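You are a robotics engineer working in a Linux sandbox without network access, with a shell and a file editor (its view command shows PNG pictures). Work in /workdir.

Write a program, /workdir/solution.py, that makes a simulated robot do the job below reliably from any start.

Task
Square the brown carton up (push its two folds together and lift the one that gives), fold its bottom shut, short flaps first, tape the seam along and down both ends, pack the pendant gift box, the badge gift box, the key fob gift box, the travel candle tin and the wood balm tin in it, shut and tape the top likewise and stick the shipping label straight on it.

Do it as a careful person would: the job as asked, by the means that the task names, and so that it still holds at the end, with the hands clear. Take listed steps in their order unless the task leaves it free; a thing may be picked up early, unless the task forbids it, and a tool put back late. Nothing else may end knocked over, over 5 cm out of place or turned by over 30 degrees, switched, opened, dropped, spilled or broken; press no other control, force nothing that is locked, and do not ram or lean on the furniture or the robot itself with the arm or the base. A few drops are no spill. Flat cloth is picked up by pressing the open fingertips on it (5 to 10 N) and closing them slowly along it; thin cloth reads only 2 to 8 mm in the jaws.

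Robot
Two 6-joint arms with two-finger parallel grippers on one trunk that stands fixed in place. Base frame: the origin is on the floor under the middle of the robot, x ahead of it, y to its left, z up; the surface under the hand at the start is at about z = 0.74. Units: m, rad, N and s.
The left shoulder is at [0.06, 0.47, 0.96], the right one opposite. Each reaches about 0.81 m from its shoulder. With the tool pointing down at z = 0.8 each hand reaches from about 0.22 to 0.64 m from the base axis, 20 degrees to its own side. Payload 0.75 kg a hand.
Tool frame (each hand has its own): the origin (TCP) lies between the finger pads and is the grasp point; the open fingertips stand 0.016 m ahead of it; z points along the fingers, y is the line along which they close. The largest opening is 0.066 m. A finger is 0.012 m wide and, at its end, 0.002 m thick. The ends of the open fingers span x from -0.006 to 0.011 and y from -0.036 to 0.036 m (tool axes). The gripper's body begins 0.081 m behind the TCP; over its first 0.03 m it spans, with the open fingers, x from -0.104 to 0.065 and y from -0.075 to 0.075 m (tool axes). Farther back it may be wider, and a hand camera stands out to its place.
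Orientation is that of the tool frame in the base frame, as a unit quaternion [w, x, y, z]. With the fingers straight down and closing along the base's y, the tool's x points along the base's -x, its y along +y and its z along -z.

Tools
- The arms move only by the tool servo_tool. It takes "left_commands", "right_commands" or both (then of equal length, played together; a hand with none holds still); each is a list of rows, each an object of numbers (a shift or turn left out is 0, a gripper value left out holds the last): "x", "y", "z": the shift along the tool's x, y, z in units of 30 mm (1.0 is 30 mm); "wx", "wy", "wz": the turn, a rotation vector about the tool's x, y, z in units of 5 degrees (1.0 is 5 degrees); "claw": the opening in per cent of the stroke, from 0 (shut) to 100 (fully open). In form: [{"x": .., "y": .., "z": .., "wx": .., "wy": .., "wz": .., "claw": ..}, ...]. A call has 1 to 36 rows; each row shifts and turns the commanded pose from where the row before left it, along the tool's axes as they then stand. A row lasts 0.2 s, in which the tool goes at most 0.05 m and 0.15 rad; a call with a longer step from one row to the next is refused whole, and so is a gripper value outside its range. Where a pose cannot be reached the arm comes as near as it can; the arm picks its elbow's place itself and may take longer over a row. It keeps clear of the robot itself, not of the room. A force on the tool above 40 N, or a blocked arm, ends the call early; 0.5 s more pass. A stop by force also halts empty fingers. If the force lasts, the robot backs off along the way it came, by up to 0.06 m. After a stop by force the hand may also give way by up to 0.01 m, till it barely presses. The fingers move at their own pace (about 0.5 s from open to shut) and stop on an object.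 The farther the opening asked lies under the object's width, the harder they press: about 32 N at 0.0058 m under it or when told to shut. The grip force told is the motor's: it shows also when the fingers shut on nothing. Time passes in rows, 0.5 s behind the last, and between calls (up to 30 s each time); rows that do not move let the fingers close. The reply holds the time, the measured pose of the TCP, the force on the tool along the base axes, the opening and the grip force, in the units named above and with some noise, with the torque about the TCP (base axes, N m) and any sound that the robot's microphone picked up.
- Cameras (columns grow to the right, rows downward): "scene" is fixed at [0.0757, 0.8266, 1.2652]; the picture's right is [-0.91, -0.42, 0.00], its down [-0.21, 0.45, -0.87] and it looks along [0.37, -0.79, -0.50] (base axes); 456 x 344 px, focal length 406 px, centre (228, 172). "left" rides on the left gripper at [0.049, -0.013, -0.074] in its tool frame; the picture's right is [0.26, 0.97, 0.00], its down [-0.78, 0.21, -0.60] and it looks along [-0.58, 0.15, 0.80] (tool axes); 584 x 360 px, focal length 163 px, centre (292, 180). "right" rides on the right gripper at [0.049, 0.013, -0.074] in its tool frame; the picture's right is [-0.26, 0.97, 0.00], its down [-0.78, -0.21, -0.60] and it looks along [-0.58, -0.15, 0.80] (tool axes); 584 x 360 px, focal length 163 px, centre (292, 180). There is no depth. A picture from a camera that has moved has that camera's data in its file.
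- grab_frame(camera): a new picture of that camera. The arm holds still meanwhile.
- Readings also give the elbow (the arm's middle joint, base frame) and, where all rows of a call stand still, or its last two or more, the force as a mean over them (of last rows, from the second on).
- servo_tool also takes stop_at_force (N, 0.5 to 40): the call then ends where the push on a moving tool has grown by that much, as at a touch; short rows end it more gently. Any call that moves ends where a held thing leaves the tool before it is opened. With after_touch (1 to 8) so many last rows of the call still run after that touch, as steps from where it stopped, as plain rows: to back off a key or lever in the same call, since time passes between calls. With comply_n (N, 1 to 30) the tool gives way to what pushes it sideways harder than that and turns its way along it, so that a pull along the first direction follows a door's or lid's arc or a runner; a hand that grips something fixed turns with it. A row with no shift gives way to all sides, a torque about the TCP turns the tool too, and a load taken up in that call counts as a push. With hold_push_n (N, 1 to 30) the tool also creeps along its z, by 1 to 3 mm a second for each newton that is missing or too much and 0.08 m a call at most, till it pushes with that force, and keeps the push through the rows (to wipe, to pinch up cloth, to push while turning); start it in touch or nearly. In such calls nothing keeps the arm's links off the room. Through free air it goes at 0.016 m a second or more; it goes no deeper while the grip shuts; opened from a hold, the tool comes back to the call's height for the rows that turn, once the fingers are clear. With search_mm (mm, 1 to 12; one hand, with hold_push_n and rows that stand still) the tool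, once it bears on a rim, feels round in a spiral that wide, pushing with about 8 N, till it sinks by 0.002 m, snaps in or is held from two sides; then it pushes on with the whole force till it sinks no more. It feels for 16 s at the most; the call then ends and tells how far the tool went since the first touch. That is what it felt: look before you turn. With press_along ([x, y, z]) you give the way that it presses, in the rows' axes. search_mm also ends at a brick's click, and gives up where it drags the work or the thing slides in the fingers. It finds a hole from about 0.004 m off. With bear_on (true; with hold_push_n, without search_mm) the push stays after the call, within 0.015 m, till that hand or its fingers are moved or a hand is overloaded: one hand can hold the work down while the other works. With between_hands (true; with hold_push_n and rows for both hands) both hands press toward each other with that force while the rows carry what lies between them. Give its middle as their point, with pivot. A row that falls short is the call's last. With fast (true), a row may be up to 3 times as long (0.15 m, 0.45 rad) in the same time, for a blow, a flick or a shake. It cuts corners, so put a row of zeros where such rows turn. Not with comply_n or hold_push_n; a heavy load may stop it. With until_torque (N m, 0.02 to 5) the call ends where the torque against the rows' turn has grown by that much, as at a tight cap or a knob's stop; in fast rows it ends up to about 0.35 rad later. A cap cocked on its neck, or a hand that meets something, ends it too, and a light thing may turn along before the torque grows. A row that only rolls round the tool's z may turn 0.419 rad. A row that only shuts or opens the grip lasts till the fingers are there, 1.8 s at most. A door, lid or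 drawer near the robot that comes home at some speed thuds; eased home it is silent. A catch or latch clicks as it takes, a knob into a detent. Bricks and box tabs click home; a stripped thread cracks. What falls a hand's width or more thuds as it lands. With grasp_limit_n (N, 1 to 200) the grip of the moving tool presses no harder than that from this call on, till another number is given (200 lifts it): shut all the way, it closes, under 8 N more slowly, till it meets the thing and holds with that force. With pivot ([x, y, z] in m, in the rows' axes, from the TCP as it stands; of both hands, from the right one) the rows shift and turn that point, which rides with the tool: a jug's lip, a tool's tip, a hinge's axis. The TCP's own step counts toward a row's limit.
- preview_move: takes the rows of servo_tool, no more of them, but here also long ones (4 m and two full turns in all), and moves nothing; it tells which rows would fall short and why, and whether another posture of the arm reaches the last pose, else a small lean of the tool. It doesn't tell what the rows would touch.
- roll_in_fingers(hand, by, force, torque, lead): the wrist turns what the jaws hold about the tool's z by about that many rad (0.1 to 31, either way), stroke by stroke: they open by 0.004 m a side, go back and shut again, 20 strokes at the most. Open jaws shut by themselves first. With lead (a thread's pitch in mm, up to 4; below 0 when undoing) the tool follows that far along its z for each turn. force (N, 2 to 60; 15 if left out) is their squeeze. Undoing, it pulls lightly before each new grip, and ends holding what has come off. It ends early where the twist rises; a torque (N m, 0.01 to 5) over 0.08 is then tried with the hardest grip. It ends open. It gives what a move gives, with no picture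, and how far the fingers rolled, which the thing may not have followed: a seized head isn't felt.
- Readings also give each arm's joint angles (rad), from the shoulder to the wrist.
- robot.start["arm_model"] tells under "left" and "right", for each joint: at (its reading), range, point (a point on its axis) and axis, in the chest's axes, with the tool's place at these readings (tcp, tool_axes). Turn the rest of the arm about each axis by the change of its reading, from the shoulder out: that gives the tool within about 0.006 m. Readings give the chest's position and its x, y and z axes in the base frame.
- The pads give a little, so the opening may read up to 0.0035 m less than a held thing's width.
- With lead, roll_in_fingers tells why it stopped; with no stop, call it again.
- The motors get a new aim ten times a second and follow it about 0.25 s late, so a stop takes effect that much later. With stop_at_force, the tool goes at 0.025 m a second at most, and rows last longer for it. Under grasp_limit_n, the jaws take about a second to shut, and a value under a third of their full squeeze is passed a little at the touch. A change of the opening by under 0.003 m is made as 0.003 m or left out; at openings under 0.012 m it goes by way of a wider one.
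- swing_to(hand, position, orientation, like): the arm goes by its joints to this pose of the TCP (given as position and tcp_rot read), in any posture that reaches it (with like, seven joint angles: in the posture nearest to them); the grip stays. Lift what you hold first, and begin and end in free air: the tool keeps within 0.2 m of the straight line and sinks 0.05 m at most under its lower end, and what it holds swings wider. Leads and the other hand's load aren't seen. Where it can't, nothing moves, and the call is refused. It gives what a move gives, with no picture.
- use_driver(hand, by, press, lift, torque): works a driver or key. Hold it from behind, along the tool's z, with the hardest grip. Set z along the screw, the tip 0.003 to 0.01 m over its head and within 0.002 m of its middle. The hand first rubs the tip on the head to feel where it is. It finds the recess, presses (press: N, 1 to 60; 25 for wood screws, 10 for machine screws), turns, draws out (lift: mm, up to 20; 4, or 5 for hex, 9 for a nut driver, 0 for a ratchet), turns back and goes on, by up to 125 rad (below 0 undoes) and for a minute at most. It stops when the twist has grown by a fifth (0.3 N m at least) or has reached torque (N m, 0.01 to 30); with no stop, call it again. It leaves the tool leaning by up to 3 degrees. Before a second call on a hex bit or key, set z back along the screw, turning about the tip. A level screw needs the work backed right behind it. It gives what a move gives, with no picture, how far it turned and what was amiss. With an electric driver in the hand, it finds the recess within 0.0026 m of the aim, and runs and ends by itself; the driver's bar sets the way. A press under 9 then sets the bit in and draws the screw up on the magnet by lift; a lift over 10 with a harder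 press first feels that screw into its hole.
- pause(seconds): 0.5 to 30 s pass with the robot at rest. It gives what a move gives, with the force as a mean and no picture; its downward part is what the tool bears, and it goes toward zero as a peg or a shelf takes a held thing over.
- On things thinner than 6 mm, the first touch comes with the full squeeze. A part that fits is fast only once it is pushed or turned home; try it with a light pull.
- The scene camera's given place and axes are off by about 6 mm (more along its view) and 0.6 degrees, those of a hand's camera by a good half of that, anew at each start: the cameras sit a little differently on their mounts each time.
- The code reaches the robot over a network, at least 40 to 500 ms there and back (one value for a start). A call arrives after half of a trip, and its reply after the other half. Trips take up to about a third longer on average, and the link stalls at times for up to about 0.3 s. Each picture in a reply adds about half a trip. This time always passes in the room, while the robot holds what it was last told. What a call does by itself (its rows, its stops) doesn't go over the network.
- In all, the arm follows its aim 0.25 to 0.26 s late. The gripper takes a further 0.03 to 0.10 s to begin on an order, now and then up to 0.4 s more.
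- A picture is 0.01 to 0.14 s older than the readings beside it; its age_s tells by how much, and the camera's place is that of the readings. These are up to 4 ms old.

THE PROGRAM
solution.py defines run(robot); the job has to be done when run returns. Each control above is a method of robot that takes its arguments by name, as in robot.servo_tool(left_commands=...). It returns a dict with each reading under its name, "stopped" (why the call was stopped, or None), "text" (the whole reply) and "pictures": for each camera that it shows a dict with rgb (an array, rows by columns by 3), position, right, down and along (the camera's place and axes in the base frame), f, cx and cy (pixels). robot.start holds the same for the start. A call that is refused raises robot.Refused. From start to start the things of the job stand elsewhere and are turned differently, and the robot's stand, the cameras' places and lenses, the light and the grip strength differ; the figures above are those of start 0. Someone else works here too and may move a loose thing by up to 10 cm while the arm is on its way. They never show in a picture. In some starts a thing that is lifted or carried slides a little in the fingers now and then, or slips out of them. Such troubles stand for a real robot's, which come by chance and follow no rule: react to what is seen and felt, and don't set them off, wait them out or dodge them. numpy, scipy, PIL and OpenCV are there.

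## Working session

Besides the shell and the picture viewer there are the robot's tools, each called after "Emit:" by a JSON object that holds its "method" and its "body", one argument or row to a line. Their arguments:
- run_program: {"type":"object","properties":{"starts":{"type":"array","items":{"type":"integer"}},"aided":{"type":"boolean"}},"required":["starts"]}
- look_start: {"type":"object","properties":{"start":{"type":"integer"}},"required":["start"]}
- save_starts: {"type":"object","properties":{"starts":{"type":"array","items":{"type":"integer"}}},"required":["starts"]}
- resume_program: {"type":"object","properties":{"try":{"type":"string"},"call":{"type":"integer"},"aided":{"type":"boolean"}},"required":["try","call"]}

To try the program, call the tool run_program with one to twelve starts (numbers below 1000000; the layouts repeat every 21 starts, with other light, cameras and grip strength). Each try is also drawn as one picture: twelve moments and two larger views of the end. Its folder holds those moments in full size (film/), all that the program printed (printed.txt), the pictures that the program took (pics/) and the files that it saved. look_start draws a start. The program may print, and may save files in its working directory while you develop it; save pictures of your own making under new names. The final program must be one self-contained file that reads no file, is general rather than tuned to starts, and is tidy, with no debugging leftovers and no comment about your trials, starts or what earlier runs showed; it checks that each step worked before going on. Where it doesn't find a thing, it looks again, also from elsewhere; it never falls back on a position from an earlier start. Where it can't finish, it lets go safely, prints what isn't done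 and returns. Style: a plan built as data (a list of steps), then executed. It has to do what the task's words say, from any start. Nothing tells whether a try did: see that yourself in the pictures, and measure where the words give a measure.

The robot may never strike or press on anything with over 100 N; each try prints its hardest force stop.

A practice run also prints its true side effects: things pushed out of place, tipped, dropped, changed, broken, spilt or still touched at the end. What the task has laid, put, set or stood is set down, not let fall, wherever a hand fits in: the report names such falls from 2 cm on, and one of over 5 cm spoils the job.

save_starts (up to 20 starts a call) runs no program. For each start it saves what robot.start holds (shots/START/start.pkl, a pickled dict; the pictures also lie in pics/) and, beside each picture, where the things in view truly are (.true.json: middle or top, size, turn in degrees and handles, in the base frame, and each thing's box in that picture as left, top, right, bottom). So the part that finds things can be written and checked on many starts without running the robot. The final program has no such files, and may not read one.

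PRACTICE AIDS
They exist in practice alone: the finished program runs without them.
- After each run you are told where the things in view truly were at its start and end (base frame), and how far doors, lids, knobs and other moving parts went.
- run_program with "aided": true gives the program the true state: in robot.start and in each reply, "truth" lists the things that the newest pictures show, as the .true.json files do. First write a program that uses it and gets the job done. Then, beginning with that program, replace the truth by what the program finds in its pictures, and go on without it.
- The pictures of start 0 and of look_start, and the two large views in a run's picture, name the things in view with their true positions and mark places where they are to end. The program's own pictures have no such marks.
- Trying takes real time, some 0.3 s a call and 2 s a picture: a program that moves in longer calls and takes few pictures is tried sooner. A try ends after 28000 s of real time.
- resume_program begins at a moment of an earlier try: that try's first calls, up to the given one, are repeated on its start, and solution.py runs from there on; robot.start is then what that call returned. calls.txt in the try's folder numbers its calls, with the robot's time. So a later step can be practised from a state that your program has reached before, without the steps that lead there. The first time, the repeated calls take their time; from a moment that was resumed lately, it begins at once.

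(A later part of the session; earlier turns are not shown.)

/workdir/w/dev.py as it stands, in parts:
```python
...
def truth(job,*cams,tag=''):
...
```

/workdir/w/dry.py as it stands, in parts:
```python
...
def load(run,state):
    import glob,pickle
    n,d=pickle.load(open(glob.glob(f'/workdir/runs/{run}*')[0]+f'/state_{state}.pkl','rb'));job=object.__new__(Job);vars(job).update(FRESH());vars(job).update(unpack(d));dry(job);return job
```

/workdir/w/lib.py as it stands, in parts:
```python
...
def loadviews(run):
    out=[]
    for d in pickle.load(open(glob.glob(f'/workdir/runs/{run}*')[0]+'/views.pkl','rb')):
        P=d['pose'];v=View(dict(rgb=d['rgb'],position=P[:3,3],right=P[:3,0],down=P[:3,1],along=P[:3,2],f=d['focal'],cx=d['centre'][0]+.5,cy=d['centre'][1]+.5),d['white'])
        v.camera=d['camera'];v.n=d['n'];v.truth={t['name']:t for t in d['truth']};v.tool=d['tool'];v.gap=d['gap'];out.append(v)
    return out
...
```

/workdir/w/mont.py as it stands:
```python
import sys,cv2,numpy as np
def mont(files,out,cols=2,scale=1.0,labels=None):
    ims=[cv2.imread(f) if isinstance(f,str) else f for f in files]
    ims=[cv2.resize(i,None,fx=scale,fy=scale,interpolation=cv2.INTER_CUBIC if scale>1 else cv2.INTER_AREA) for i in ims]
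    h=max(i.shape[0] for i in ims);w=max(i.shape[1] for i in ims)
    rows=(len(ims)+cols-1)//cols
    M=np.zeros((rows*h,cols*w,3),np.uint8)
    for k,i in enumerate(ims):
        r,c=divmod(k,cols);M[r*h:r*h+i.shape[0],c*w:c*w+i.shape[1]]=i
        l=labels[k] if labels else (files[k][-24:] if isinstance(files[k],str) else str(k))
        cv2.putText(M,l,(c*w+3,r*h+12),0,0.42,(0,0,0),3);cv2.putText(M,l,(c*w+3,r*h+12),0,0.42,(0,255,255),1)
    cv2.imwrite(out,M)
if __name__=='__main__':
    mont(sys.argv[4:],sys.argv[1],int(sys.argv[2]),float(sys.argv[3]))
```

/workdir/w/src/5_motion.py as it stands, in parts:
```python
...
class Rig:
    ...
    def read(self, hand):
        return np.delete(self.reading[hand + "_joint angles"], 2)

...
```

Emit:
{"method": "resume_program", "body": {
  "try": "065_start14",
  "call": 111,
  "aided": true
}}

```text
start 14: the program ran to its end; ended at 887 s after 395 calls; force stops 1, the hardest at 40 N; side effects: none; picture: runs/072_start14/film.png
truly, at the start (base frame, m): brown carton middle [0.425, 0.105, 0.742], turned -90.0 degrees; pendant gift box middle [0.31, 0.295, 0.753], turned -86.0 degrees; brown carton inside top [0.38, 0.105, 0.818], turned -90.0 degrees; badge gift box middle [0.315, 0.39, 0.756], turned -96.0 degrees; key fob gift box middle [0.395, 0.3, 0.751], turned -93.0 degrees; travel candle tin middle [0.405, 0.4, 0.759], turned -90.0 degrees; wood balm tin middle [0.435, -0.39, 0.752], turned -90.0 degrees; shipping label middle [0.54, 0.34, 0.815], turned -90.0 degrees; brown carton back bottom flap middle [0.336, -0.045, 0.751], turned to 0.0 degrees (shut 90.0, open 0.0); brown carton right bottom flap middle [0.34, -0.08, 0.744], turned to -0.0 degrees (shut 90.0, open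 0.0); brown carton front bottom flap middle [0.336, 0.105, 0.742], turned to 0.0 degrees (shut 90.0, open 0.0); brown carton back wall middle [0.425, -0.045, 0.751], turned to 178.0 degrees (shut 90.0, open 0.0); brown carton left bottom flap middle [0.34, 0.14, 0.748], turned to 0.0 degrees (shut 90.0, open 0.0); brown carton left wall middle [0.425, 0.14, 0.748], turned to 2.0 degrees (shut 90.0, open 0.0); brown carton back top flap middle [0.514, -0.045, 0.751], turned to 0.0 degrees (shut 90.0, open 0.0); label feeder middle [0.566, 0.34, 0.777], turned -90.0 degrees
truly, at the end (base frame, m): brown carton middle [0.401, -0.124, 0.866], turned -30.0 degrees; pendant gift box middle [0.31, 0.295, 0.753], turned -86.0 degrees; brown carton inside top [0.44, -0.057, 0.911], turned -30.0 degrees; badge gift box middle [0.315, 0.39, 0.756], turned -96.0 degrees; key fob gift box middle [0.395, 0.3, 0.751], turned -93.0 degrees; travel candle tin middle [0.405, 0.4, 0.759], turned -90.0 degrees; wood balm tin middle [0.435, -0.39, 0.752], turned -90.0 degrees; shipping label middle [0.54, 0.34, 0.815], turned -90.0 degrees; brown carton left bottom flap middle [0.378, -0.023, 0.909], turned to 95.6 degrees (shut 90.0, open 0.0); brown carton left wall middle [0.346, -0.002, 0.866], turned to 87.4 degrees (shut 90.0, open 0.0); brown carton right bottom flap middle [0.507, -0.095, 0.909], turned to 95.3 degrees (shut 90.0, open 0.0); brown carton right wall middle [0.539, -0.116, 0.866], turned to 87.4 degrees (shut 90.0, open 0.0); brown carton front bottom flap middle [0.42, -0.091, 0.917], turned to 90.3 degrees (shut 90.0, open 0.0); brown carton back bottom flap middle [0.465, -0.027, 0.916], turned to 90.5 degrees (shut 90.0, open 0.0); brown carton left top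 flap middle [0.347, -0.003, 0.781], turned to 1.1 degrees (shut 90.0, open 0.0); brown carton back wall middle [0.484, 0.005, 0.866], turned to 92.6 degrees (shut 90.0, open 0.0)
truly, parts that move: brown carton back bottom flap turns from 90 (shut) to 0 (open) degrees: 0 at the start, 0 to 90.5 on the way, 90.5 at the end; brown carton right bottom flap turns from 90 (shut) to 0 (open) degrees: -0 at the start, -0 to 95.4 on the way, 95.3 at the end; brown carton front bottom flap turns from 90 (shut) to 0 (open) degrees: 0 at the start, 0 to 90.5 on the way, 90.3 at the end; brown carton back wall turns from 90 (shut) to 0 (open) degrees: 178 at the start, 92.6 to 178 on the way, 92.6 at the end; brown carton left bottom flap turns from 90 (shut) to 0 (open) degrees: 0 at the start, 0 to 95.7 on the way, 95.6 at the end; brown carton left wall turns from 90 (shut) to 0 (open) degrees: 2 at the start, 2 to 87.5 on the way, 87.4 at the end; brown carton back top flap turns from 90 (shut) to 0 (open) degrees: 0 at the start, 0 to 0.8 on the way, 0.6 at the end; brown carton right wall turns from 90 (shut) to 0 (open) degrees: 87.4 at the start, 87.4 to 87.4 on the way, 87.4 at the end
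F 6,-1,2 g21.8
   G 329  at 5,-18,13 e-t -2,1,-0 t-0 l0 y2 miss -1,0,-1 F 2,-0,6 g21.8
    # 330 heard: rip, rip, rip
   G 331  at 1,96,14 e-t 2,1,-1 t10 l1 y-2 miss -1,-6,-1 F -6,-4,-2 g21.8
   G 347 f8 at 2,124,-67 e-t 2,-14,19 t53 l0 y3 miss 0,-18,-1 F 4,7,-4 g23.9
    # 349 heard: snap
   G 351 cut0 at -2,151,-75 e-t 4,-20,9 t25 l1 y2 miss -1,2,-4 F 9,8,-4 g23.9
l0.36 r0.40 l0.34 r0.36 l0.36 r0.37 l0.37 rnan l0.44 rnan l0.46 rnan l0.51 rnan l0.57 rnan l0.55 rnan l0.59 rnan l0.64 rnan l0.52 l0.50 l0.05     # 382 TEXT right hand out of reach, approached as far as the arm can: row 3 (row 3: the arm can't take that pose from this posture; short by 0.006 m and 0.035 rad)
   G 401 f8 at -13,-270,-53 e-t 55,2,20 t-44 l5 y1 miss 36,-145,13 F -1,1,-2 g21.8
    # 407 STOP stopped in row 3 (right hand): the force on the tool passed its limit at 40 N (the readings are from after the stop); the commanded pose is now the measured one
   G 420 f8 at -50,-104,-18 e-t 55,10,-4 t-64 l9 y-19 miss -1,29,5 F -0,-1,-6 g21.8
   G 435 f8 at -49,-103,-3 e-t 55,10,-5 t-67 l9 y-19 miss -1,30,0 F 1,-2,-6 g21.8
   G 444  at -39,-95,14 e-t 44,-2,-4 t-1 l15 y1 miss -2,0,-4 F 4,-1,5 g21.8
   G 446  at -61,6,19 e-t 61,-6,-13 t-2 l21 y-2 miss -5,-3,-8 F 6,-0,-4 g21.8
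   G 457  at -46,-13,16 e-t 49,-5,-6 t-2 l17 y4 miss -2,-1,-4 F 0,-1,3 g21.8
   G 459  at -59,113,10 e-t 55,-8,-9 t7 l20 y3 miss -8,2,-14 F -7,-3,-6 g21.8
   G 476 f8 at -49,111,-47 e-t 54,-9,1 t61 l8 y20 miss 2,-26,1 F 4,7,-6 g22.0
   G 480 cut0 at -52,135,-64 e-t 55,-7,-3 t31 l15 y12 miss -0,-1,-5 F 9,7,-6 g22.0
   G 482 cut1 at -51,127,-61 e-t 55,-6,-4 t32 l15 y13 miss 1,-8,-3 F 6,4,-7 g22.0
   G 484 cut2 at -52,126,-61 e-t 55,-8,-4 t32 l15 y13 miss -1,-10,-3 F 2,3,-6 g22.0
   G 486 cut3 at -53,125,-59 e-t 55,-8,-4 t33 l15 y13 miss -0,-11,-1 F 4,6,-4 g22.0
   G 488 cut4 at -52,125,-60 e-t 55,-8,-3 t32 l15 y13 miss -1,-11,-1 F 2,4,-5 g22.0
   G 490 cut5 at -56,123,-57 e-t 58,-8,-5 t33 l16 y13 miss -1,-13,0 F -2,3,-4 g22.0
    # 499 TEXT right hand out of reach, approached as far as the arm can: row 34 (row 34: the arm can't take that pose from this posture; short by 0.006 m and 0.035 rad)
l0.08 r0.19 l0.08 r0.16 l0.05 r0.13 l0.06 rnan l0.03 rnan l0.05 rnan l0.03 rnan l0.22 rnan l0.30 rnan l0.57 rnan l0.51 rnan l0.65 l0.11 l0.03 FAILED at call 505 Trouble the tape does not stick all the way ['tape:1292']
   >> 506  c [442.3 -59.3 866. ] yaw 58.8 est-true [-28.   17.5   0. ] -13.7 sq 87.5 wall 87.4 lb 96 fb 90 bb 90 rb 95
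```

```bash
cd /workdir; head -c 6000 runs/072_start14/printed.txt | cut -c1-330 | head -62
```

```text
    # 135 heard: rip
   G 136 f3 at 3,-128,-52 e-t 2,4,2 t-55 l-0 y0 miss -1,-1,-3 F 7,-12,-6 g21.8
    # 146 heard: rip
   G 147 f3 at 4,-128,-33 e-t 0,3,2 t-61 l-0 y1 miss -2,-2,-4 F 4,-10,-7 g22.0
    # 155 heard: rip
   G 156 f3 at 6,-128,-14 e-t -1,3,1 t-63 l1 y1 miss -1,-2,-5 F 4,-7,-8 g22.0
    # 163 heard: rip
   G 164  at 2,-100,13 e-t 3,-0,-1 t-0 l-0 y-3 miss -1,-3,-2 F 2,-1,6 g21.8
    # 165 heard: rip, rip, rip
   G 166  at 3,-1,13 e-t 1,-1,-2 t-1 l-0 y-0 miss -0,-5,-3 F 6,-1,1 g21.8
    # 178 heard: rip
   G 179  at 3,-16,13 e-t 1,-0,-1 t-1 l0 y-1 miss -1,1,-2 F 1,-1,6 g21.8
    # 180 heard: rip, rip, rip, rip
   G 181  at 2,98,14 e-t 2,-0,-2 t10 l1 y-1 miss 0,-6,-2 F -6,-4,-2 g21.8
    # 197 heard: rip
   G 198 f8 at 3,126,-16 e-t 2,-11,17 t53 l0 y2 miss 2,-13,4 F -3,2,-6 g23.5
    # 209 heard: rip
   G 210 f4 at -6,127,-34 e-t 7,1,2 t59 l3 y2 miss -2,-0,-5 F 8,12,-5 g23.6
   G 224 f8 at -3,127,-57 e-t 6,-3,7 t57 l-2 y6 miss 0,-4,-3 F 4,12,-4 g25.2
   G 228 cut0 at -5,144,-68 e-t 6,-6,4 t30 l1 y5 miss -2,10,-3 F 10,10,-3 g25.2
   G 230 cut1 at -4,143,-67 e-t 7,-7,5 t30 l1 y5 miss -1,7,-0 F 9,10,-3 g25.2
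   G 232 cut2 at -4,141,-66 e-t 6,-5,3 t30 l1 y4 miss -1,7,-1 F 7,10,-4 g25.2
   G 234 cut3 at -4,142,-66 e-t 6,-7,4 t30 l1 y4 miss -1,7,0 F 7,11,-2 g25.2
   G 236 cut4 at -5,141,-65 e-t 7,-6,3 t30 l1 y5 miss -1,7,0 F 6,12,-0 g25.2
   G 238 cut5 at -4,137,-64 e-t 8,-4,4 t31 l1 y4 miss 0,5,2 F 7,14,-1 g25.2
    # 243 heard: snap
l0.34 r0.41 l0.34 r0.35 l0.36 r0.36 l0.39 rnan l0.44 rnan l0.47 rnan l0.50 rnan l0.53 rnan l0.55 rnan l0.56 rnan l0.59 rnan l0.54 l0.51 l0.02     # 286 heard: rip
   G 287 f3 at 7,-131,-52 e-t -1,3,3 t-55 l-0 y1 miss -0,-5,-2 F 5,-9,-7 g21.8
    # 296 heard: rip
   G 297 f3 at 6,-131,-34 e-t -0,4,1 t-61 l-0 y1 miss -1,-4,-6 F 4,-7,-7 g21.8
    # 305 heard: rip
   G 306 f3 at 6,-130,-16 e-t -1,3,2 t-63 l1 y2 miss -1,-4,-6 F 8,-11,-7 g21.8
    # 315 heard: rip
   G 316  at 3,-102,13 e-t 2,2,0 t0 l-0 y-1 miss -1,-2,-1 F 0,-1,5 g21.8
    # 317 heard: rip, rip, rip
   G 318  at -0,-2,13 e-t 3,1,-2 t-0 l-0 y-3 miss -3,-4,-3 F 6,-1,2 g21.8
   G 329  at 5,-18,13 e-t -2,1,-0 t-0 l0 y2 miss -1,0,-1 F 2,-0,6 g21.8
    # 330 heard: rip, rip, rip
   G 331  at 1,96,14 e-t 2,1,-1 t10 l1 y-2 miss -1,-6,-1 F -6,-4,-2 g21.8
   G 347 f8 at 2,124,-67 e-t 2,-14,19 t53 l0 y3 miss 0,-18,-1 F 4,7,-4 g23.9
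    # 349 heard: snap
   G 351 cut0 at -2,151,-75 e-t 4,-20,9 t25 l1 y2 miss -1,2,-4 F 9,8,-4 g23.9
l0.36 r0.40 l0.34 r0.36 l0.36 r0.37 l0.37 rnan l0.44 rnan l0.46 rnan l0.51 rnan l0.57 rnan l0.55 rnan l0.59 rnan l0.64 rnan l0.52 l0.50 l0.05     # 382 TEXT right hand out of reach, approached as far as the arm can: row 3 (row 3: the arm can't take that pose from this posture; short by 0.006 m and 0.035 rad)
   G 401 f8 at -13,-270,-53 e-t 55,2,20 t-44 l5 y1 miss 36,-145,13 F -1,1,-2 g21.8
    # 407 STOP stopped in row 3 (right hand): the force on the tool passed its limit at 40 N (the readings are from after the stop); the commanded pose is now the measured one
   G 420 f8 at -50,-104,-18 e-t 55,10,-4 t-64 l9 y-19 miss -1,29,5 F -0,-1,-6 g21.8
   G 435 f8 at -49,-103,-3 e-t 55,10,-5 t-67 l9 y-19 miss -1,30,0 F 1,-2,-6 g21.8
   G 444  at -39,-95,14 e-t 44,-2,-4 t-1 l15 y1 miss -2,0,-4 F 4,-1,5 g21.8
   G 446  at -61,6,19 e-t 61,-6,-13 t-2 l21 y-2 miss -5,-3,-8 F 6,-0,-4 g21.8
   G 457  at -46,-13,16 e-t 49,-5,-6 t-2 l17 y4 miss -2,-1,-4 F 0,-1,3 g21.8
   G 459  at -59,113,10 e-t 55,-8,-9 t7 l20 y3 miss -8,2,-14 F -7,-3,-6 g21.8
   G 476 f8 at -49,111,-47 e-t 54,-9,1 t61 l8 y20 miss 2,-26,1 F 4,7,-6 g22.0
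   G 480 cut0 at -52,135,-64 e-t 55,-7,-3 t31 l15 y12 miss -0,-1,-5 F 9,7,-6 g22.0
   G 482 cut1 at -51,127,-61 e-t 55,-6,-4 t32 l15 y13 miss 1,-8,-3 F 6,4,-7 g22.0
   G 484 cut2 at -52,126,-61 e-t 55,-8,-4 t32 l15 y13 miss -1,-10,-3 F 2,3,-6 g22.0
   G 486 cut3 at -53,125,-59 e-t 55,-8,-4 t33 l15 y13 miss -0,-11,-1 F 4,6,-4 g22.0
   G 488 cut4 at -52,125,-60 e-t 55,-8,-3 t32 l15 y13 miss -1,-11,-1 F 2,4,-5 g22.0
   G 490 cut5 at -56,123,-57 e-t 58,-8,-5 t33 l16 y13 miss -1,-13,0 F -2,3,-4 g22.0
    # 499 TEXT right hand out of reach, approached as far as the arm can: row 34 (row 34: the arm can't take that pose from this posture; short by 0.006 m and 0.035 rad)
l0.08 r0.19 l0.08 r0.16 l0.05 r0.13 l0.06 rnan l0.03 rnan l0.05 rnan l0.03 rnan l0.22 rnan l0.30 rnan l0.57 rnan l0.51 rnan l0.65 l0.11 l0.03 FAILED at call 505 Trouble the tape does not stick all the way ['tape:1292']
   >> 506  c [442.3 -59.3 866. ] yaw 58.8 est-true [-28.   17.5   0. ] -13.7 sq 87.5 wall 87.4 lb 96 fb 90 bb 90 rb 95
```

```bash
cd /workdir; python3 - <<'E'
import pickle,numpy as np
np.set_printoptions(suppress=True,precision=2,linewidth=200)
for d in pickle.load(open('/workdir/runs/072_start14/log.pkl','rb')):
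    if d['h']=='right' and (372<=d['n']<=388 or 495<=d['n']<=501): print(d['n'],d['q'],(d['got']-d['q']))
exec(open('/workdir/w/lib.py').read())
for v in loadviews('072'):
    t=v.truth.get('red tape gun')
    if t and t['tilt']<3: print(v.n,t['handles'],t['yaw'],end='; ')
E
```

```text
373 [ 0.55  0.12  2.35 -1.12  0.23 -1.73] [ 0.   -0.01  0.    0.02  0.   -0.02]
375 [ 0.52  0.32  2.36 -2.3   0.2  -0.62] [ 0.   -0.    0.01  0.03 -0.   -0.02]
376 [ 0.52  0.32  2.36 -2.3   0.2  -0.62] [-0.   -0.   -0.   -0.02  0.    0.01]
377 [ 0.52  0.32  2.36 -2.3   0.2  -0.62] [-0.   -0.   -0.    0.02 -0.   -0.02]
378 [ 0.52  0.42  2.36 -2.57  0.28 -0.34] [-0.    0.    0.   -0.01  0.    0.01]
379 [ 0.52  0.42  2.36 -2.57  0.28 -0.34] [-0.    0.   -0.    0.01 -0.   -0.01]
380 [ 0.52  0.42  2.36 -2.57  0.28 -0.34] [-0.    0.   -0.   -0.01 -0.    0.01]
382 [ 0.21  0.36  1.78  0.93  0.9  -2.77] [ 0.32 -0.01  0.5  -2.46 -0.77  1.42]
383 [ 0.21  0.29  1.72  0.85  0.99 -2.64] [ 0.42 -0.07  0.65 -2.15 -0.78  1.26]
385 [ 0.36  0.16  1.41  0.53  0.71 -0.8 ] [ 0.94 -0.02  1.04 -2.66 -0.15  1.87]
386 [-0.01  0.78  1.18  1.35  1.21 -0.95] [ 0.48 -0.42  0.54 -0.71 -0.51 -0.5 ]
387 [ 0.01  0.74  1.26  1.37  1.18 -0.99] [ 0.45 -0.4   0.52 -0.68 -0.56 -0.52]
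495 [ 0.36  0.14  1.49  0.65  0.59 -0.76] [-0.01 -0.    0.01 -0.01 -0.   -0.  ]
496 [ 0.18  0.32  1.7   0.94  1.07 -2.69] [ 0.   -0.    0.01 -0.   -0.01  0.01]
498 [ 0.16  0.43  1.73  1.03  1.06 -2.85] [ 0.   -0.    0.01 -0.01 -0.    0.01]
499 [ 0.47  0.42  2.27 -1.37  0.05 -1.57] [ 0.01 -0.01 -0.01  0.73  0.02 -0.72]
500 [ 0.47  0.42  2.27 -1.37  0.05 -1.57] [ 0.01 -0.01 -0.01  0.67  0.02 -0.67]
501 [ 0.48  0.12  2.27 -0.19  0.31 -2.75] [ 0.    0.   -0.02  0.02  0.04 -0.02]
119 [[0.357, -0.308, 0.769]] 5.0; 123 [[0.357, -0.306, 0.769]] 5.0; 262 [[0.362, -0.312, 0.769]] 10.0; 272 [[0.362, -0.31, 0.769]] 10.0; 374 [[0.367, -0.316, 0.769]] 14.0; 381 [[0.367, -0.314, 0.769]] 14.0; 
```

```bash
cd /workdir; ls w w/src; wc -l w/src/*; cat w/src/1_geometry.py
```

```text
w:
a.png
b.png
base.py
bot.py
c.png
c1.py
c2.py
c3.py
c4.py
c5.py
c6.py
c7.py
c8.py
c9.py
camfit.pkl
dev.py
dry.py
g.py
lib.py
mk.py
mk.sh
mont.py
r.py
rect.py
s1.py
s2.py
s3.py
src
stiff.py
t1.py
t2.py
t3.py
t4.py
truth.py
v.py
vis.py

w/src:
1_geometry.py
2_vision.py
3_things.py
4_calibration.py
5_motion.py
6_setup.py
7_carton.py
8_taping.py
9_plan.py
  174 w/src/1_geometry.py
  225 w/src/2_vision.py
  110 w/src/3_things.py
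   50 w/src/4_calibration.py
  218 w/src/5_motion.py
  184 w/src/6_setup.py
  117 w/src/7_carton.py
  215 w/src/8_taping.py
   27 w/src/9_plan.py
 1320 total
"""Set a flat carton up, pack five things in it, tape it shut and label it.

The job is the list PLAN at the end of this file. Lengths are in m, forces in N, poses are
4 x 4 matrices in the base frame, and angles are in degrees except for joint angles.
"""
from dataclasses import dataclass, field, replace

import cv2
import numpy as np
from numpy.linalg import inv, norm
from scipy.spatial.transform import Rotation

X, Y, Z = np.eye(3)
HANDS = ("left", "right")
SIDE = {"left": 1, "right": -1}
TABLE = 0.74


class Trouble(Exception):
    """A step did not come out as it should."""


class Blocked(Trouble):
    """A move was stopped on its way."""


# ---------------------------------------------------------------- geometry

def vec(*values):
    return np.array(values, float)


def unit(v):
    return v / norm(v)


def sin(angle):
    return np.sin(np.radians(angle))


def cos(angle):
    return np.cos(np.radians(angle))


def wrap(angle, period=360):
    return (angle + period / 2) % period - period / 2


def heading(v):
    return np.degrees(np.arctan2(v[1], v[0]))


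def shift(*p):
    T = np.eye(4)
    T[:3, 3] = p if len(p) == 3 else p[0]
    return T


def spin(w):
    """The turn by a rotation vector (rad)."""
    T = np.eye(4)
    T[:3, :3] = cv2.Rodrigues(np.asarray(w, float))[0]
    return T


def turn(axis, angle):
    return spin(axis * np.radians(angle))


def turn_about(point, axis, angle):
    return shift(point) @ turn(axis, angle) @ shift(-point)


def axes(x, y, z):
    T = np.eye(4)
    T[:3, :3] = np.column_stack([x, y, z])
    return T


def pointing(z, x):
    """Axes with this z, and with their x as near as can be to this x."""
    z = unit(z)
    x = unit(x - z * (x @ z))
    return axes(x, np.cross(z, x), z)


def place(T):
    return T[:3, 3].copy()


def attitude(T):
    return shift(-place(T)) @ T


def apply(T, points):
    return points @ T[:3, :3].T + T[:3, 3]


def along(T, v):
    return T[:3, :3] @ v


def rotvec(T):
    return Rotation.from_matrix(T[:3, :3]).as_rotvec()


def nudge(x):
    """The pose made of a shift and a rotation vector."""
    return shift(x[:3]) @ spin(x[3:6])


def slide(T, x):
    """T shifted on the table by x[0] and x[1] and turned by x[2] about its own middle."""
    return shift(x[0], x[1], 0) @ turn_about(place(T), Z, x[2]) @ T


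def blend(A, B, t):
    return shift((1 - t) * place(A) + t * place(B)) @ attitude(A) @ spin(t * rotvec(inv(A) @ B))


def apart(A, B):
    """Distance (m) and angle (rad) between two poses."""
    return norm(place(A) - place(B)), norm(rotvec(inv(A) @ B))


DOWN = axes(-X, Y, -Z)


# ---------------------------------------------------------------- kinematics

SHOULDER = {"left": vec(0.06, 0.47, 0.96), "right": vec(0.06, -0.47, 0.96)}
JOINT_SIGN = {"left": vec(-1, 1, 1, -1, 1, -1), "right": np.ones(6)}
JOINT_LOW = vec(-3.054, -1.815, 0.035, -3.054, -1.833, -3.054)
JOINT_HIGH = vec(3.054, 1.222, 3.107, 3.054, 2.199, 3.054)
UPPER_ARM, FOREARM, HAND = vec(0.06, 0, 0.3), 0.3, 0.2
FLANGE = axes(-Z, Y, X)


def chain(hand, q):
    """The tool's pose, and a point on each joint's axis with that axis."""
    T, points, lines = shift(SHOULDER[hand]), [], []
    links = (0 * X, UPPER_ARM, X * FOREARM, 0 * X, 0 * X, X * HAND)
    angles = q * JOINT_SIGN[hand] - vec(0, 0, np.pi / 2, 0, 0, 0)
    for axis, angle, link, sign in zip((Z, Y, Y, X, Y, X), angles, links, JOINT_SIGN[hand]):
        points.append(T[:3, 3])
        lines.append(along(T, axis) * sign)
        T = T @ spin(axis * angle) @ shift(link)
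    return T @ FLANGE, np.array(points), np.array(lines)


def forward(hand, q):
    return chain(hand, q)[0]


def inverse(hand, T, near):
    """The joint angles for a tool pose, with the wrist bent the same way as in `near`."""
    wrist = apply(T, -Z * HAND) - SHOULDER[hand]
    upper, lean = norm(UPPER_ARM), np.arctan2(UPPER_ARM[0], UPPER_ARM[2])
    bend = np.arccos(np.clip((wrist @ wrist - upper**2 - FOREARM**2) / (2 * upper * FOREARM), -1, 0.97))
    dip = np.arctan2(-wrist[2], norm(wrist[:2]))
    pitch = dip - np.arctan2(FOREARM * np.sin(bend), upper + FOREARM * np.cos(bend))
    yaw = np.arctan2(wrist[1], wrist[0])
    M = inv(spin(Z * yaw) @ spin(Y * (pitch + bend))) @ T @ inv(FLANGE)
    s = 1 if near[4] > 0 else -1
    return JOINT_SIGN[hand] * vec(
        yaw, pitch + np.pi / 2 - lean, bend + lean, np.arctan2(s * M[1, 0], -s * M[2, 0]),
        s * np.arccos(np.clip(M[0, 0], -1, 1)), np.arctan2(s * M[0, 1], s * M[0, 2]))


def torques(hand, q, point, force):
    """The joint torques that a force at a point of the tool frame makes."""
    T, points, lines = chain(hand, q)
    return np.cross(lines, apply(T, point) - points) @ force
```

```bash
cd /workdir; cat w/src/2_vision.py w/src/3_things.py
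```

```text
# ---------------------------------------------------------------- vision

def ramp(a, low, high):
    return np.clip((a - low) / (high - low), 0, 1)


def hue(middle, width, low, high):
    return lambda u, v, b: ramp(np.hypot(u, v), low, high) * ramp(-abs(wrap(heading((u, v)) - middle)), -width - 10, -width)


# How much a pixel looks like each material, from u = log(red / green), v = log(green / blue)
# and its brightness, all taken against the table's colour.
COLOURS = {
    "card": lambda u, v, b: ramp(0.62 * u + 0.78 * v, 0.09, 0.19) * ramp(v - 0.55 * u, -0.02, 0.04),
    "dark": lambda u, v, b: ramp(-b, -0.62, -0.3),
    "red": lambda u, v, b: ramp(u - abs(v), 0.15, 0.4),
    "orange": hue(58, 14, 0.3, 0.5),
    "yellow": hue(86, 10, 0.2, 0.7),
    "green": hue(130, 28, 0.08, 0.3),
    "teal": hue(190, 15, 0.15, 0.5),
    "purple": hue(290, 14, 0.2, 0.5),
    "pink": hue(328, 16, 0.12, 0.32),
}


class View:
    """A picture with its camera's pose (x right, y down, z along the view)."""

    def __init__(self, picture, white=None):
        self.rgb = picture["rgb"]
        self.height, self.width = self.rgb.shape[:2]
        self.told = shift(picture["position"]) @ axes(picture["right"], picture["down"], picture["along"])
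        self.pose = self.told
        self.focal = picture["f"]
        self.centre = vec(picture["cx"], picture["cy"]) - 0.5
        logs = np.log(cv2.GaussianBlur(self.rgb.astype(np.float32), (0, 0), 0.7) + 6)
        self.white = self.table_colour(logs) if white is None else white
        logs -= self.white
        self.u, self.v = logs[..., 0] - logs[..., 1], logs[..., 1] - logs[..., 2]
        self.bright = np.exp(logs.max(2))
        self.maps = {}

    def table_colour(self, logs):
        spots = self.on_plane(self.pixels(), TABLE)
        logs = logs[(abs(spots[..., 0] - 0.465) < 0.195) & (abs(spots[..., 1]) < 0.45)]
        logs = logs[logs.mean(1) > np.log(70)]
        logs = logs[logs.sum(1) >= np.percentile(logs.sum(1), 55)]
        hues = logs[:, :2] - logs[:, 1:]
        mode = np.median(hues, 0)
        for _ in range(5):
            near = norm(hues - mode, axis=1) < 0.05
            mode = hues[near].mean(0)
        return np.median(logs[near], 0)

    def pixels(self):
        return np.dstack(np.meshgrid(np.arange(self.width), np.arange(self.height))).astype(float)

    def on_plane(self, pixels, z):
        rays = np.concatenate([(pixels - self.centre) / self.focal, np.ones(pixels.shape[:-1] + (1,))], -1)
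        rays = rays @ self.pose[:3, :3].T
        return place(self.pose) + rays * ((z - self.pose[2, 3]) / np.minimum(rays[..., 2:], -1e-6))

    def local(self, points):
        return (points - self.pose[:3, 3]) @ self.pose[:3, :3]

    def pixel(self, local):
        return self.centre + self.focal * local[..., :2] / np.maximum(local[..., 2:], 1e-3)

    def colour(self, name):
        """A map from 0 to 1; not a number where the robot hides the view."""
        if name not in self.maps:
            likeness = COLOURS[name](self.u, self.v, self.bright)
            if name not in ("dark", "red"):
                likeness = np.where(self.bright < 0.385, np.nan, likeness)
            self.maps[name] = likeness.astype(np.float32)
        return self.maps[name]


def sample(image, pixels):
    pixels = np.clip(pixels, -9, 9999).astype(np.float32)
    return cv2.remap(image, pixels, None, cv2.INTER_LINEAR, borderMode=cv2.BORDER_CONSTANT, borderValue=np.nan)


CUBE_EDGES = [(i, i | bit) for i in range(8) for bit in (1, 2, 4) if not i & bit]


def block(xs, ys, zs):
    return np.array([[x, y, z] for x in xs for y in ys for z in zs], float)


def box(xs, ys, zs):
    return block(xs, ys, zs), CUBE_EDGES


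def prism(outline, zs):
    corners, n = np.array([(x, y, z) for z in zs for x, y in outline]), len(outline)
    rims = [(k + i, k + (i + 1) % n) for k in range(0, len(corners), n) for i in range(n)]
    return corners, rims + [(i, i + n) for i in range(len(corners) - n)]


def drum(x, y, radius, zs):
    return prism([(x + radius * cos(a), y + radius * sin(a)) for a in range(0, 360, 12)], zs)


class Shape:
    """Convex parts of one colour, with points spread along their edges."""

    def __init__(self, colour, parts, step=0.006):
        self.colour = colour
        self.corners = np.vstack([corners for corners, _ in parts])
        spots, first = [], 0
        for number, (corners, edges) in enumerate(parts):
            for i, j in edges:
                n = max(1, int(norm(corners[i] - corners[j]) / step))
                spots += [(first + i, first + j, number, (k + 0.5) / n) for k in range(n)]
            first += len(corners)
        spots = np.array(spots)
        self.i, self.j, self.part = spots[:, :3].astype(int).T
        self.t = spots[:, 3:]
        self.owner = np.concatenate([[n] * len(corners) for n, (corners, _) in enumerate(parts)])

    def points(self, corners, which=slice(None)):
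        return corners[self.i[which]] * (1 - self.t[which]) + corners[self.j[which]] * self.t[which]

    def draw(self, view, corners):
        mask, points = np.zeros((view.height, view.width), np.uint8), self.points(corners)
        for n in range(self.owner[-1] + 1):
            part = np.vstack([points[self.part == n], corners[self.owner == n]])
            part = part[part[:, 2] > 0.015]
            if len(part) > 2:
                cv2.fillConvexPoly(mask, cv2.convexHull(np.round(view.pixel(part) * 8).astype(np.int32)), 1, shift=3)
        return mask.astype(np.float32)


@dataclass
class Sighting:
    """A shape in a view; corners(x) gives its corners in the camera's frame for the unknowns x."""
    view: View
    shape: Shape
    corners: callable

    def match(self, x, reach):
        """Look for the colour's edge within `reach` pixels of each point of the outline."""
        view, shape, corners = self.view, self.shape, self.corners(x)
        points = shape.points(corners)
        pixels = view.pixel(points)
        run = view.pixel(points + (corners[shape.j] - corners[shape.i]) * 1e-3) - pixels
        normals = np.c_[run[:, 1], -run[:, 0]] / (norm(run, axis=1)[:, None] + 1e-12)
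        sides = sample(shape.draw(view, corners), np.stack([pixels + 1.6 * normals, pixels - 1.6 * normals], 1))
        which = np.where((points[:, 2] > 0.03) & (abs(sides[:, 0] - sides[:, 1]) > 0.6))[0]
        self.which, self.normals, self.edge, self.visible = which, normals[which], pixels[which], 0
        if not len(which):
            return
        normals = normals[which] * np.sign(sides[which, 1] - sides[which, 0])[:, None]
        steps = np.arange(-reach - 4, reach + 5)
        profile = sample(view.colour(shape.colour), pixels[which, None] + normals[:, None] * steps[:, None])
        windows = np.lib.stride_tricks.sliding_window_view(profile, 9, 1)
        drop = np.nan_to_num(windows @ vec(1, 1, 1, 1, 0, -1, -1, -1, -1) / 4, nan=-1)
        best, rows = (drop - 0.25 * abs(steps[4:-4]) / reach).argmax(1), np.arange(len(which))
        w, found = windows[rows, best], drop[rows, best] > 0.45
        fine = (w[:, 1:8].sum(1) - 3.5 * (w[:, 0] + w[:, 8])) / np.maximum(w[:, 0] - w[:, 8], 0.3)
        self.which, self.normals = which[found], normals[found]
        self.edge = (pixels[which] + normals * (best - reach + fine)[:, None])[found]
        self.visible = int((~np.isnan(windows[:, reach]).any(1)).sum())

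    def misses(self, x):
        pixels = self.view.pixel(self.shape.points(self.corners(x), self.which))
        return ((pixels - self.edge) * self.normals).sum(1)


@dataclass
class Fit:
    x: np.ndarray
    spread: np.ndarray
    hits: int
    share: float


def fit(sightings, spread, reaches=(24, 24, 16, 10, 6, 4, 4), x=None):
    """The unknowns that lay the outlines on the pictures' edges; each is 0 give or take its spread."""
    spread = np.asarray(spread, float)
    x = np.zeros(len(spread)) if x is None else x

    def misses(x):
        return np.concatenate([s.misses(x) for s in sightings])

    for reach in reaches:
        for s in sightings:
            s.match(x, reach)
        r, width = misses(x), max(reach / 4, 1.2)
        slopes = np.column_stack([(misses(x + 1e-3 * step) - r) / 1e-3 for step in np.diag(spread)])
        for _ in range(3):
            weighted = slopes.T / (2 * width * (1 + (r / width) ** 2)) ** 2
            normal = weighted @ slopes + np.eye(len(x))
            x = x - spread * np.linalg.solve(normal, weighted @ r + x / spread)
            r = misses(x)
    hits = int((abs(r) < 2).sum())
    return Fit(x, spread * np.sqrt(np.diag(inv(normal))), hits, hits / max(sum(s.visible for s in sightings), 1))


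def fit_world(views, shapes, pose, spread, **options):
    """As fit, for rigid shapes that have the pose(x) in the base frame."""
    return fit([Sighting(v, shape, lambda x, v=v, shape=shape: v.local(apply(pose(x), shape.corners)))
                for v in views for shape in shapes], spread, **options)


def spot(views, shapes, height, yaws):
    """A rough pose for shapes that lie on the table: where they cover the most of their colours."""
    cell = 0.005
    xs, ys = np.arange(0.15, 0.8, cell), np.arange(-0.6, 0.6, cell)
    scores = np.zeros((len(yaws), len(xs), len(ys)), np.float32)
    for shape in shapes:
        ground = np.dstack([*np.meshgrid(xs, ys, indexing="ij"), np.full(scores.shape[1:], TABLE + height + shape.corners[:, 2].mean())])
        votes = np.zeros(scores.shape[1:], np.float32)
        for view in views:
            local = view.local(ground)
            votes += np.nan_to_num(sample(view.colour(shape.colour), view.pixel(local)) - 0.25) * (local[..., 2] > 0.05)
        for score, yaw in zip(scores, yaws):
            corners, patch = apply(turn(Z, yaw), shape.corners)[:, 1::-1] / cell + 50, np.zeros((101, 101), np.float32)
            for n in range(shape.owner[-1] + 1):
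                cv2.fillConvexPoly(patch, cv2.convexHull(np.round(corners[shape.owner == n]).astype(np.int32)), 1)
            score += cv2.filter2D(votes, -1, patch / patch.sum(), borderType=cv2.BORDER_CONSTANT)
    k, i, j = np.unravel_index(scores.argmax(), scores.shape)
    return shift(xs[i], ys[j], TABLE + height) @ turn(Z, yaws[k])

# ---------------------------------------------------------------- the things

# The carton's frame lies in its middle: x along the seam, y across it, z from bottom to top.
LENGTH, WIDTH, HEIGHT, BOARD, FLAP = 0.22, 0.15, 0.101, 0.0035, 0.075
LYING = axes(Y, Z, X)


@dataclass
class Carton:
    pose: np.ndarray
    squared: float = 2
    flaps: dict = field(default_factory=dict)

    def boards(self):
        """Corners of the walls and flaps; flaps maps (end, wall) to the angle it is folded in by."""
        rise = WIDTH * vec(-cos(self.squared), sin(self.squared), 0)
        ring = [vec(-LENGTH / 2, -WIDTH / 2, 0), vec(LENGTH / 2, -WIDTH / 2, 0)]
        ring += [ring[1] + rise, ring[0] + rise]
        boards = []
        for wall in range(4):
            a, b = ring[wall], ring[(wall + 1) % 4]
            half, short = norm(b - a) / 2, wall % 2
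            T = self.pose @ shift((a + b) / 2) @ turn(Z, heading(b - a))
            thick = (-BOARD / 2, BOARD / 2) if short else (-BOARD + 0.0005, 0.0005)
            hinge, inset = (0.0475, 0.004) if short else (0.051, 0.0035)
            boards.append(apply(T, block((-half, half), thick, (-HEIGHT / 2, HEIGHT / 2))))
            for end in (-1, 1):
                F = T @ shift(0, sum(thick) / 2, end * hinge) @ turn(X, -end * self.flaps.get((end, wall), 0))
                boards.append(apply(F, block((inset - half, half - inset), (-BOARD / 2, BOARD / 2), (0, end * FLAP))))
        return boards

    def corners(self):
        return np.vstack(self.boards())

    def deck(self):
        """Level axes in the carton's middle, with y along the seam and to the robot's left."""
        return shift(apply(self.pose, -X * WIDTH / 2 * cos(self.squared))) @ turn(Z, heading(self.pose[:3, 0]) - 90)

    def upper_end(self):
        return 1 if self.pose[2, 2] > 0 else -1


CARTON = Shape("card", [(board, CUBE_EDGES) for board in Carton(np.eye(4)).boards()])
FLAT_MIDDLE = shift(-WIDTH / 2, -WIDTH / 2 - 0.003, 0)
FLAT = Shape("card", [(board, CUBE_EDGES) for board in Carton(LYING @ inv(FLAT_MIDDLE)).boards()])
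FLAT_YAWS = range(-75, 76, 3)


def flat_carton(on_table):
    """The flat carton with the middle of its outline at this pose."""
    return Carton(on_table @ LYING @ inv(FLAT_MIDDLE))


@dataclass
class Thing:
    """Something that lies on the table; its frame is `height` above it."""
    name: str
    shapes: list
    height: float
    yaws: range

    def match(self, views, pose, spread=(0.02, 0.02, 10)):
        result = fit_world(views, self.shapes, lambda x: slide(pose, x), spread, reaches=(12, 12, 8, 6, 4, 4))
        return result.share * (result.hits >= 12), slide(pose, result.x)

    def find(self, views, expected=None):
        """The thing's pose, or None if it is not in sight."""
        share, pose = (0, None) if expected is None else self.match(views, expected)
        if share < 0.7:
            rough = spot(views, self.shapes, self.height, self.yaws)
            share, pose = max([(share, pose)] + [self.match(views, slide(rough, (0, 0, yaw))) for yaw in (0, 25, -25)],
                              key=lambda pair: pair[0])
        return pose if share > 0.5 else None


def gift_box(name, colour, *size):
    parts = [box(*[(-side / 2, side / 2) for side in size])]
    return Thing(name, [Shape(colour, parts, 0.004)], size[2] / 2, range(-90, 90, 10))


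def tin(name, colour, radius, height):
    """A tin is known by the coloured disc on its lid."""
    return Thing(name, [Shape(colour, [drum(0, 0, radius - 0.0027, (height / 2,))], 0.004)], height / 2, range(1))


PENDANT = gift_box("pendant gift box", "teal", 0.06, 0.045, 0.026)
BADGE = gift_box("badge gift box", "yellow", 0.052, 0.052, 0.032)
KEY_FOB = gift_box("key fob gift box", "purple", 0.075, 0.046, 0.022)
CANDLE = tin("travel candle tin", "pink", 0.025, 0.038)
BALM = tin("wood balm tin", "green", 0.0225, 0.024)

# The tape gun's frame lies in the middle of its handle: x toward the roller, y toward the roll.
HANDLE = prism([(a * y, a * z) for a in (1, -1) for y, z in ((0.01, -0.012), (0.01, 0.012), (0.006, 0.016), (-0.006, 0.016))],
               (-0.058, 0.07))
HANDLE_AND_HUB = Shape("red", [(np.roll(HANDLE[0], 1, 1), HANDLE[1]), drum(0.129, 0.026, 0.0365, (0.0245,))], 0.003)
TAPE_ROLL = Shape("orange", [drum(0.129, 0.026, 0.053, (-0.024, 0.024))])
GUN = Thing("red tape gun", [HANDLE_AND_HUB, TAPE_ROLL], 0.029, range(-180, 180, 6))
ROLLER, ROLLER_RADIUS = vec(0.2335, -0.032, 0), 0.013
GUN_WEIGHT, GUN_BALANCE = 4.5, vec(0.115, 0.015, 0)


def fingertip(side):
    tip = block((-0.002, 0.0083), side * vec(0.0334, 0.0337), (0.0158,))
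    root = block((-0.0073, 0.0143), side * vec(0.0336, 0.047), (-0.014,))
    return np.vstack([tip, root]), [(0, 1), (0, 2), (1, 3), (2, 3), (0, 4), (1, 5), (2, 6), (3, 7)]


OPEN_FINGERS = Shape("dark", [fingertip(1), fingertip(-1)], step=0.002)
```

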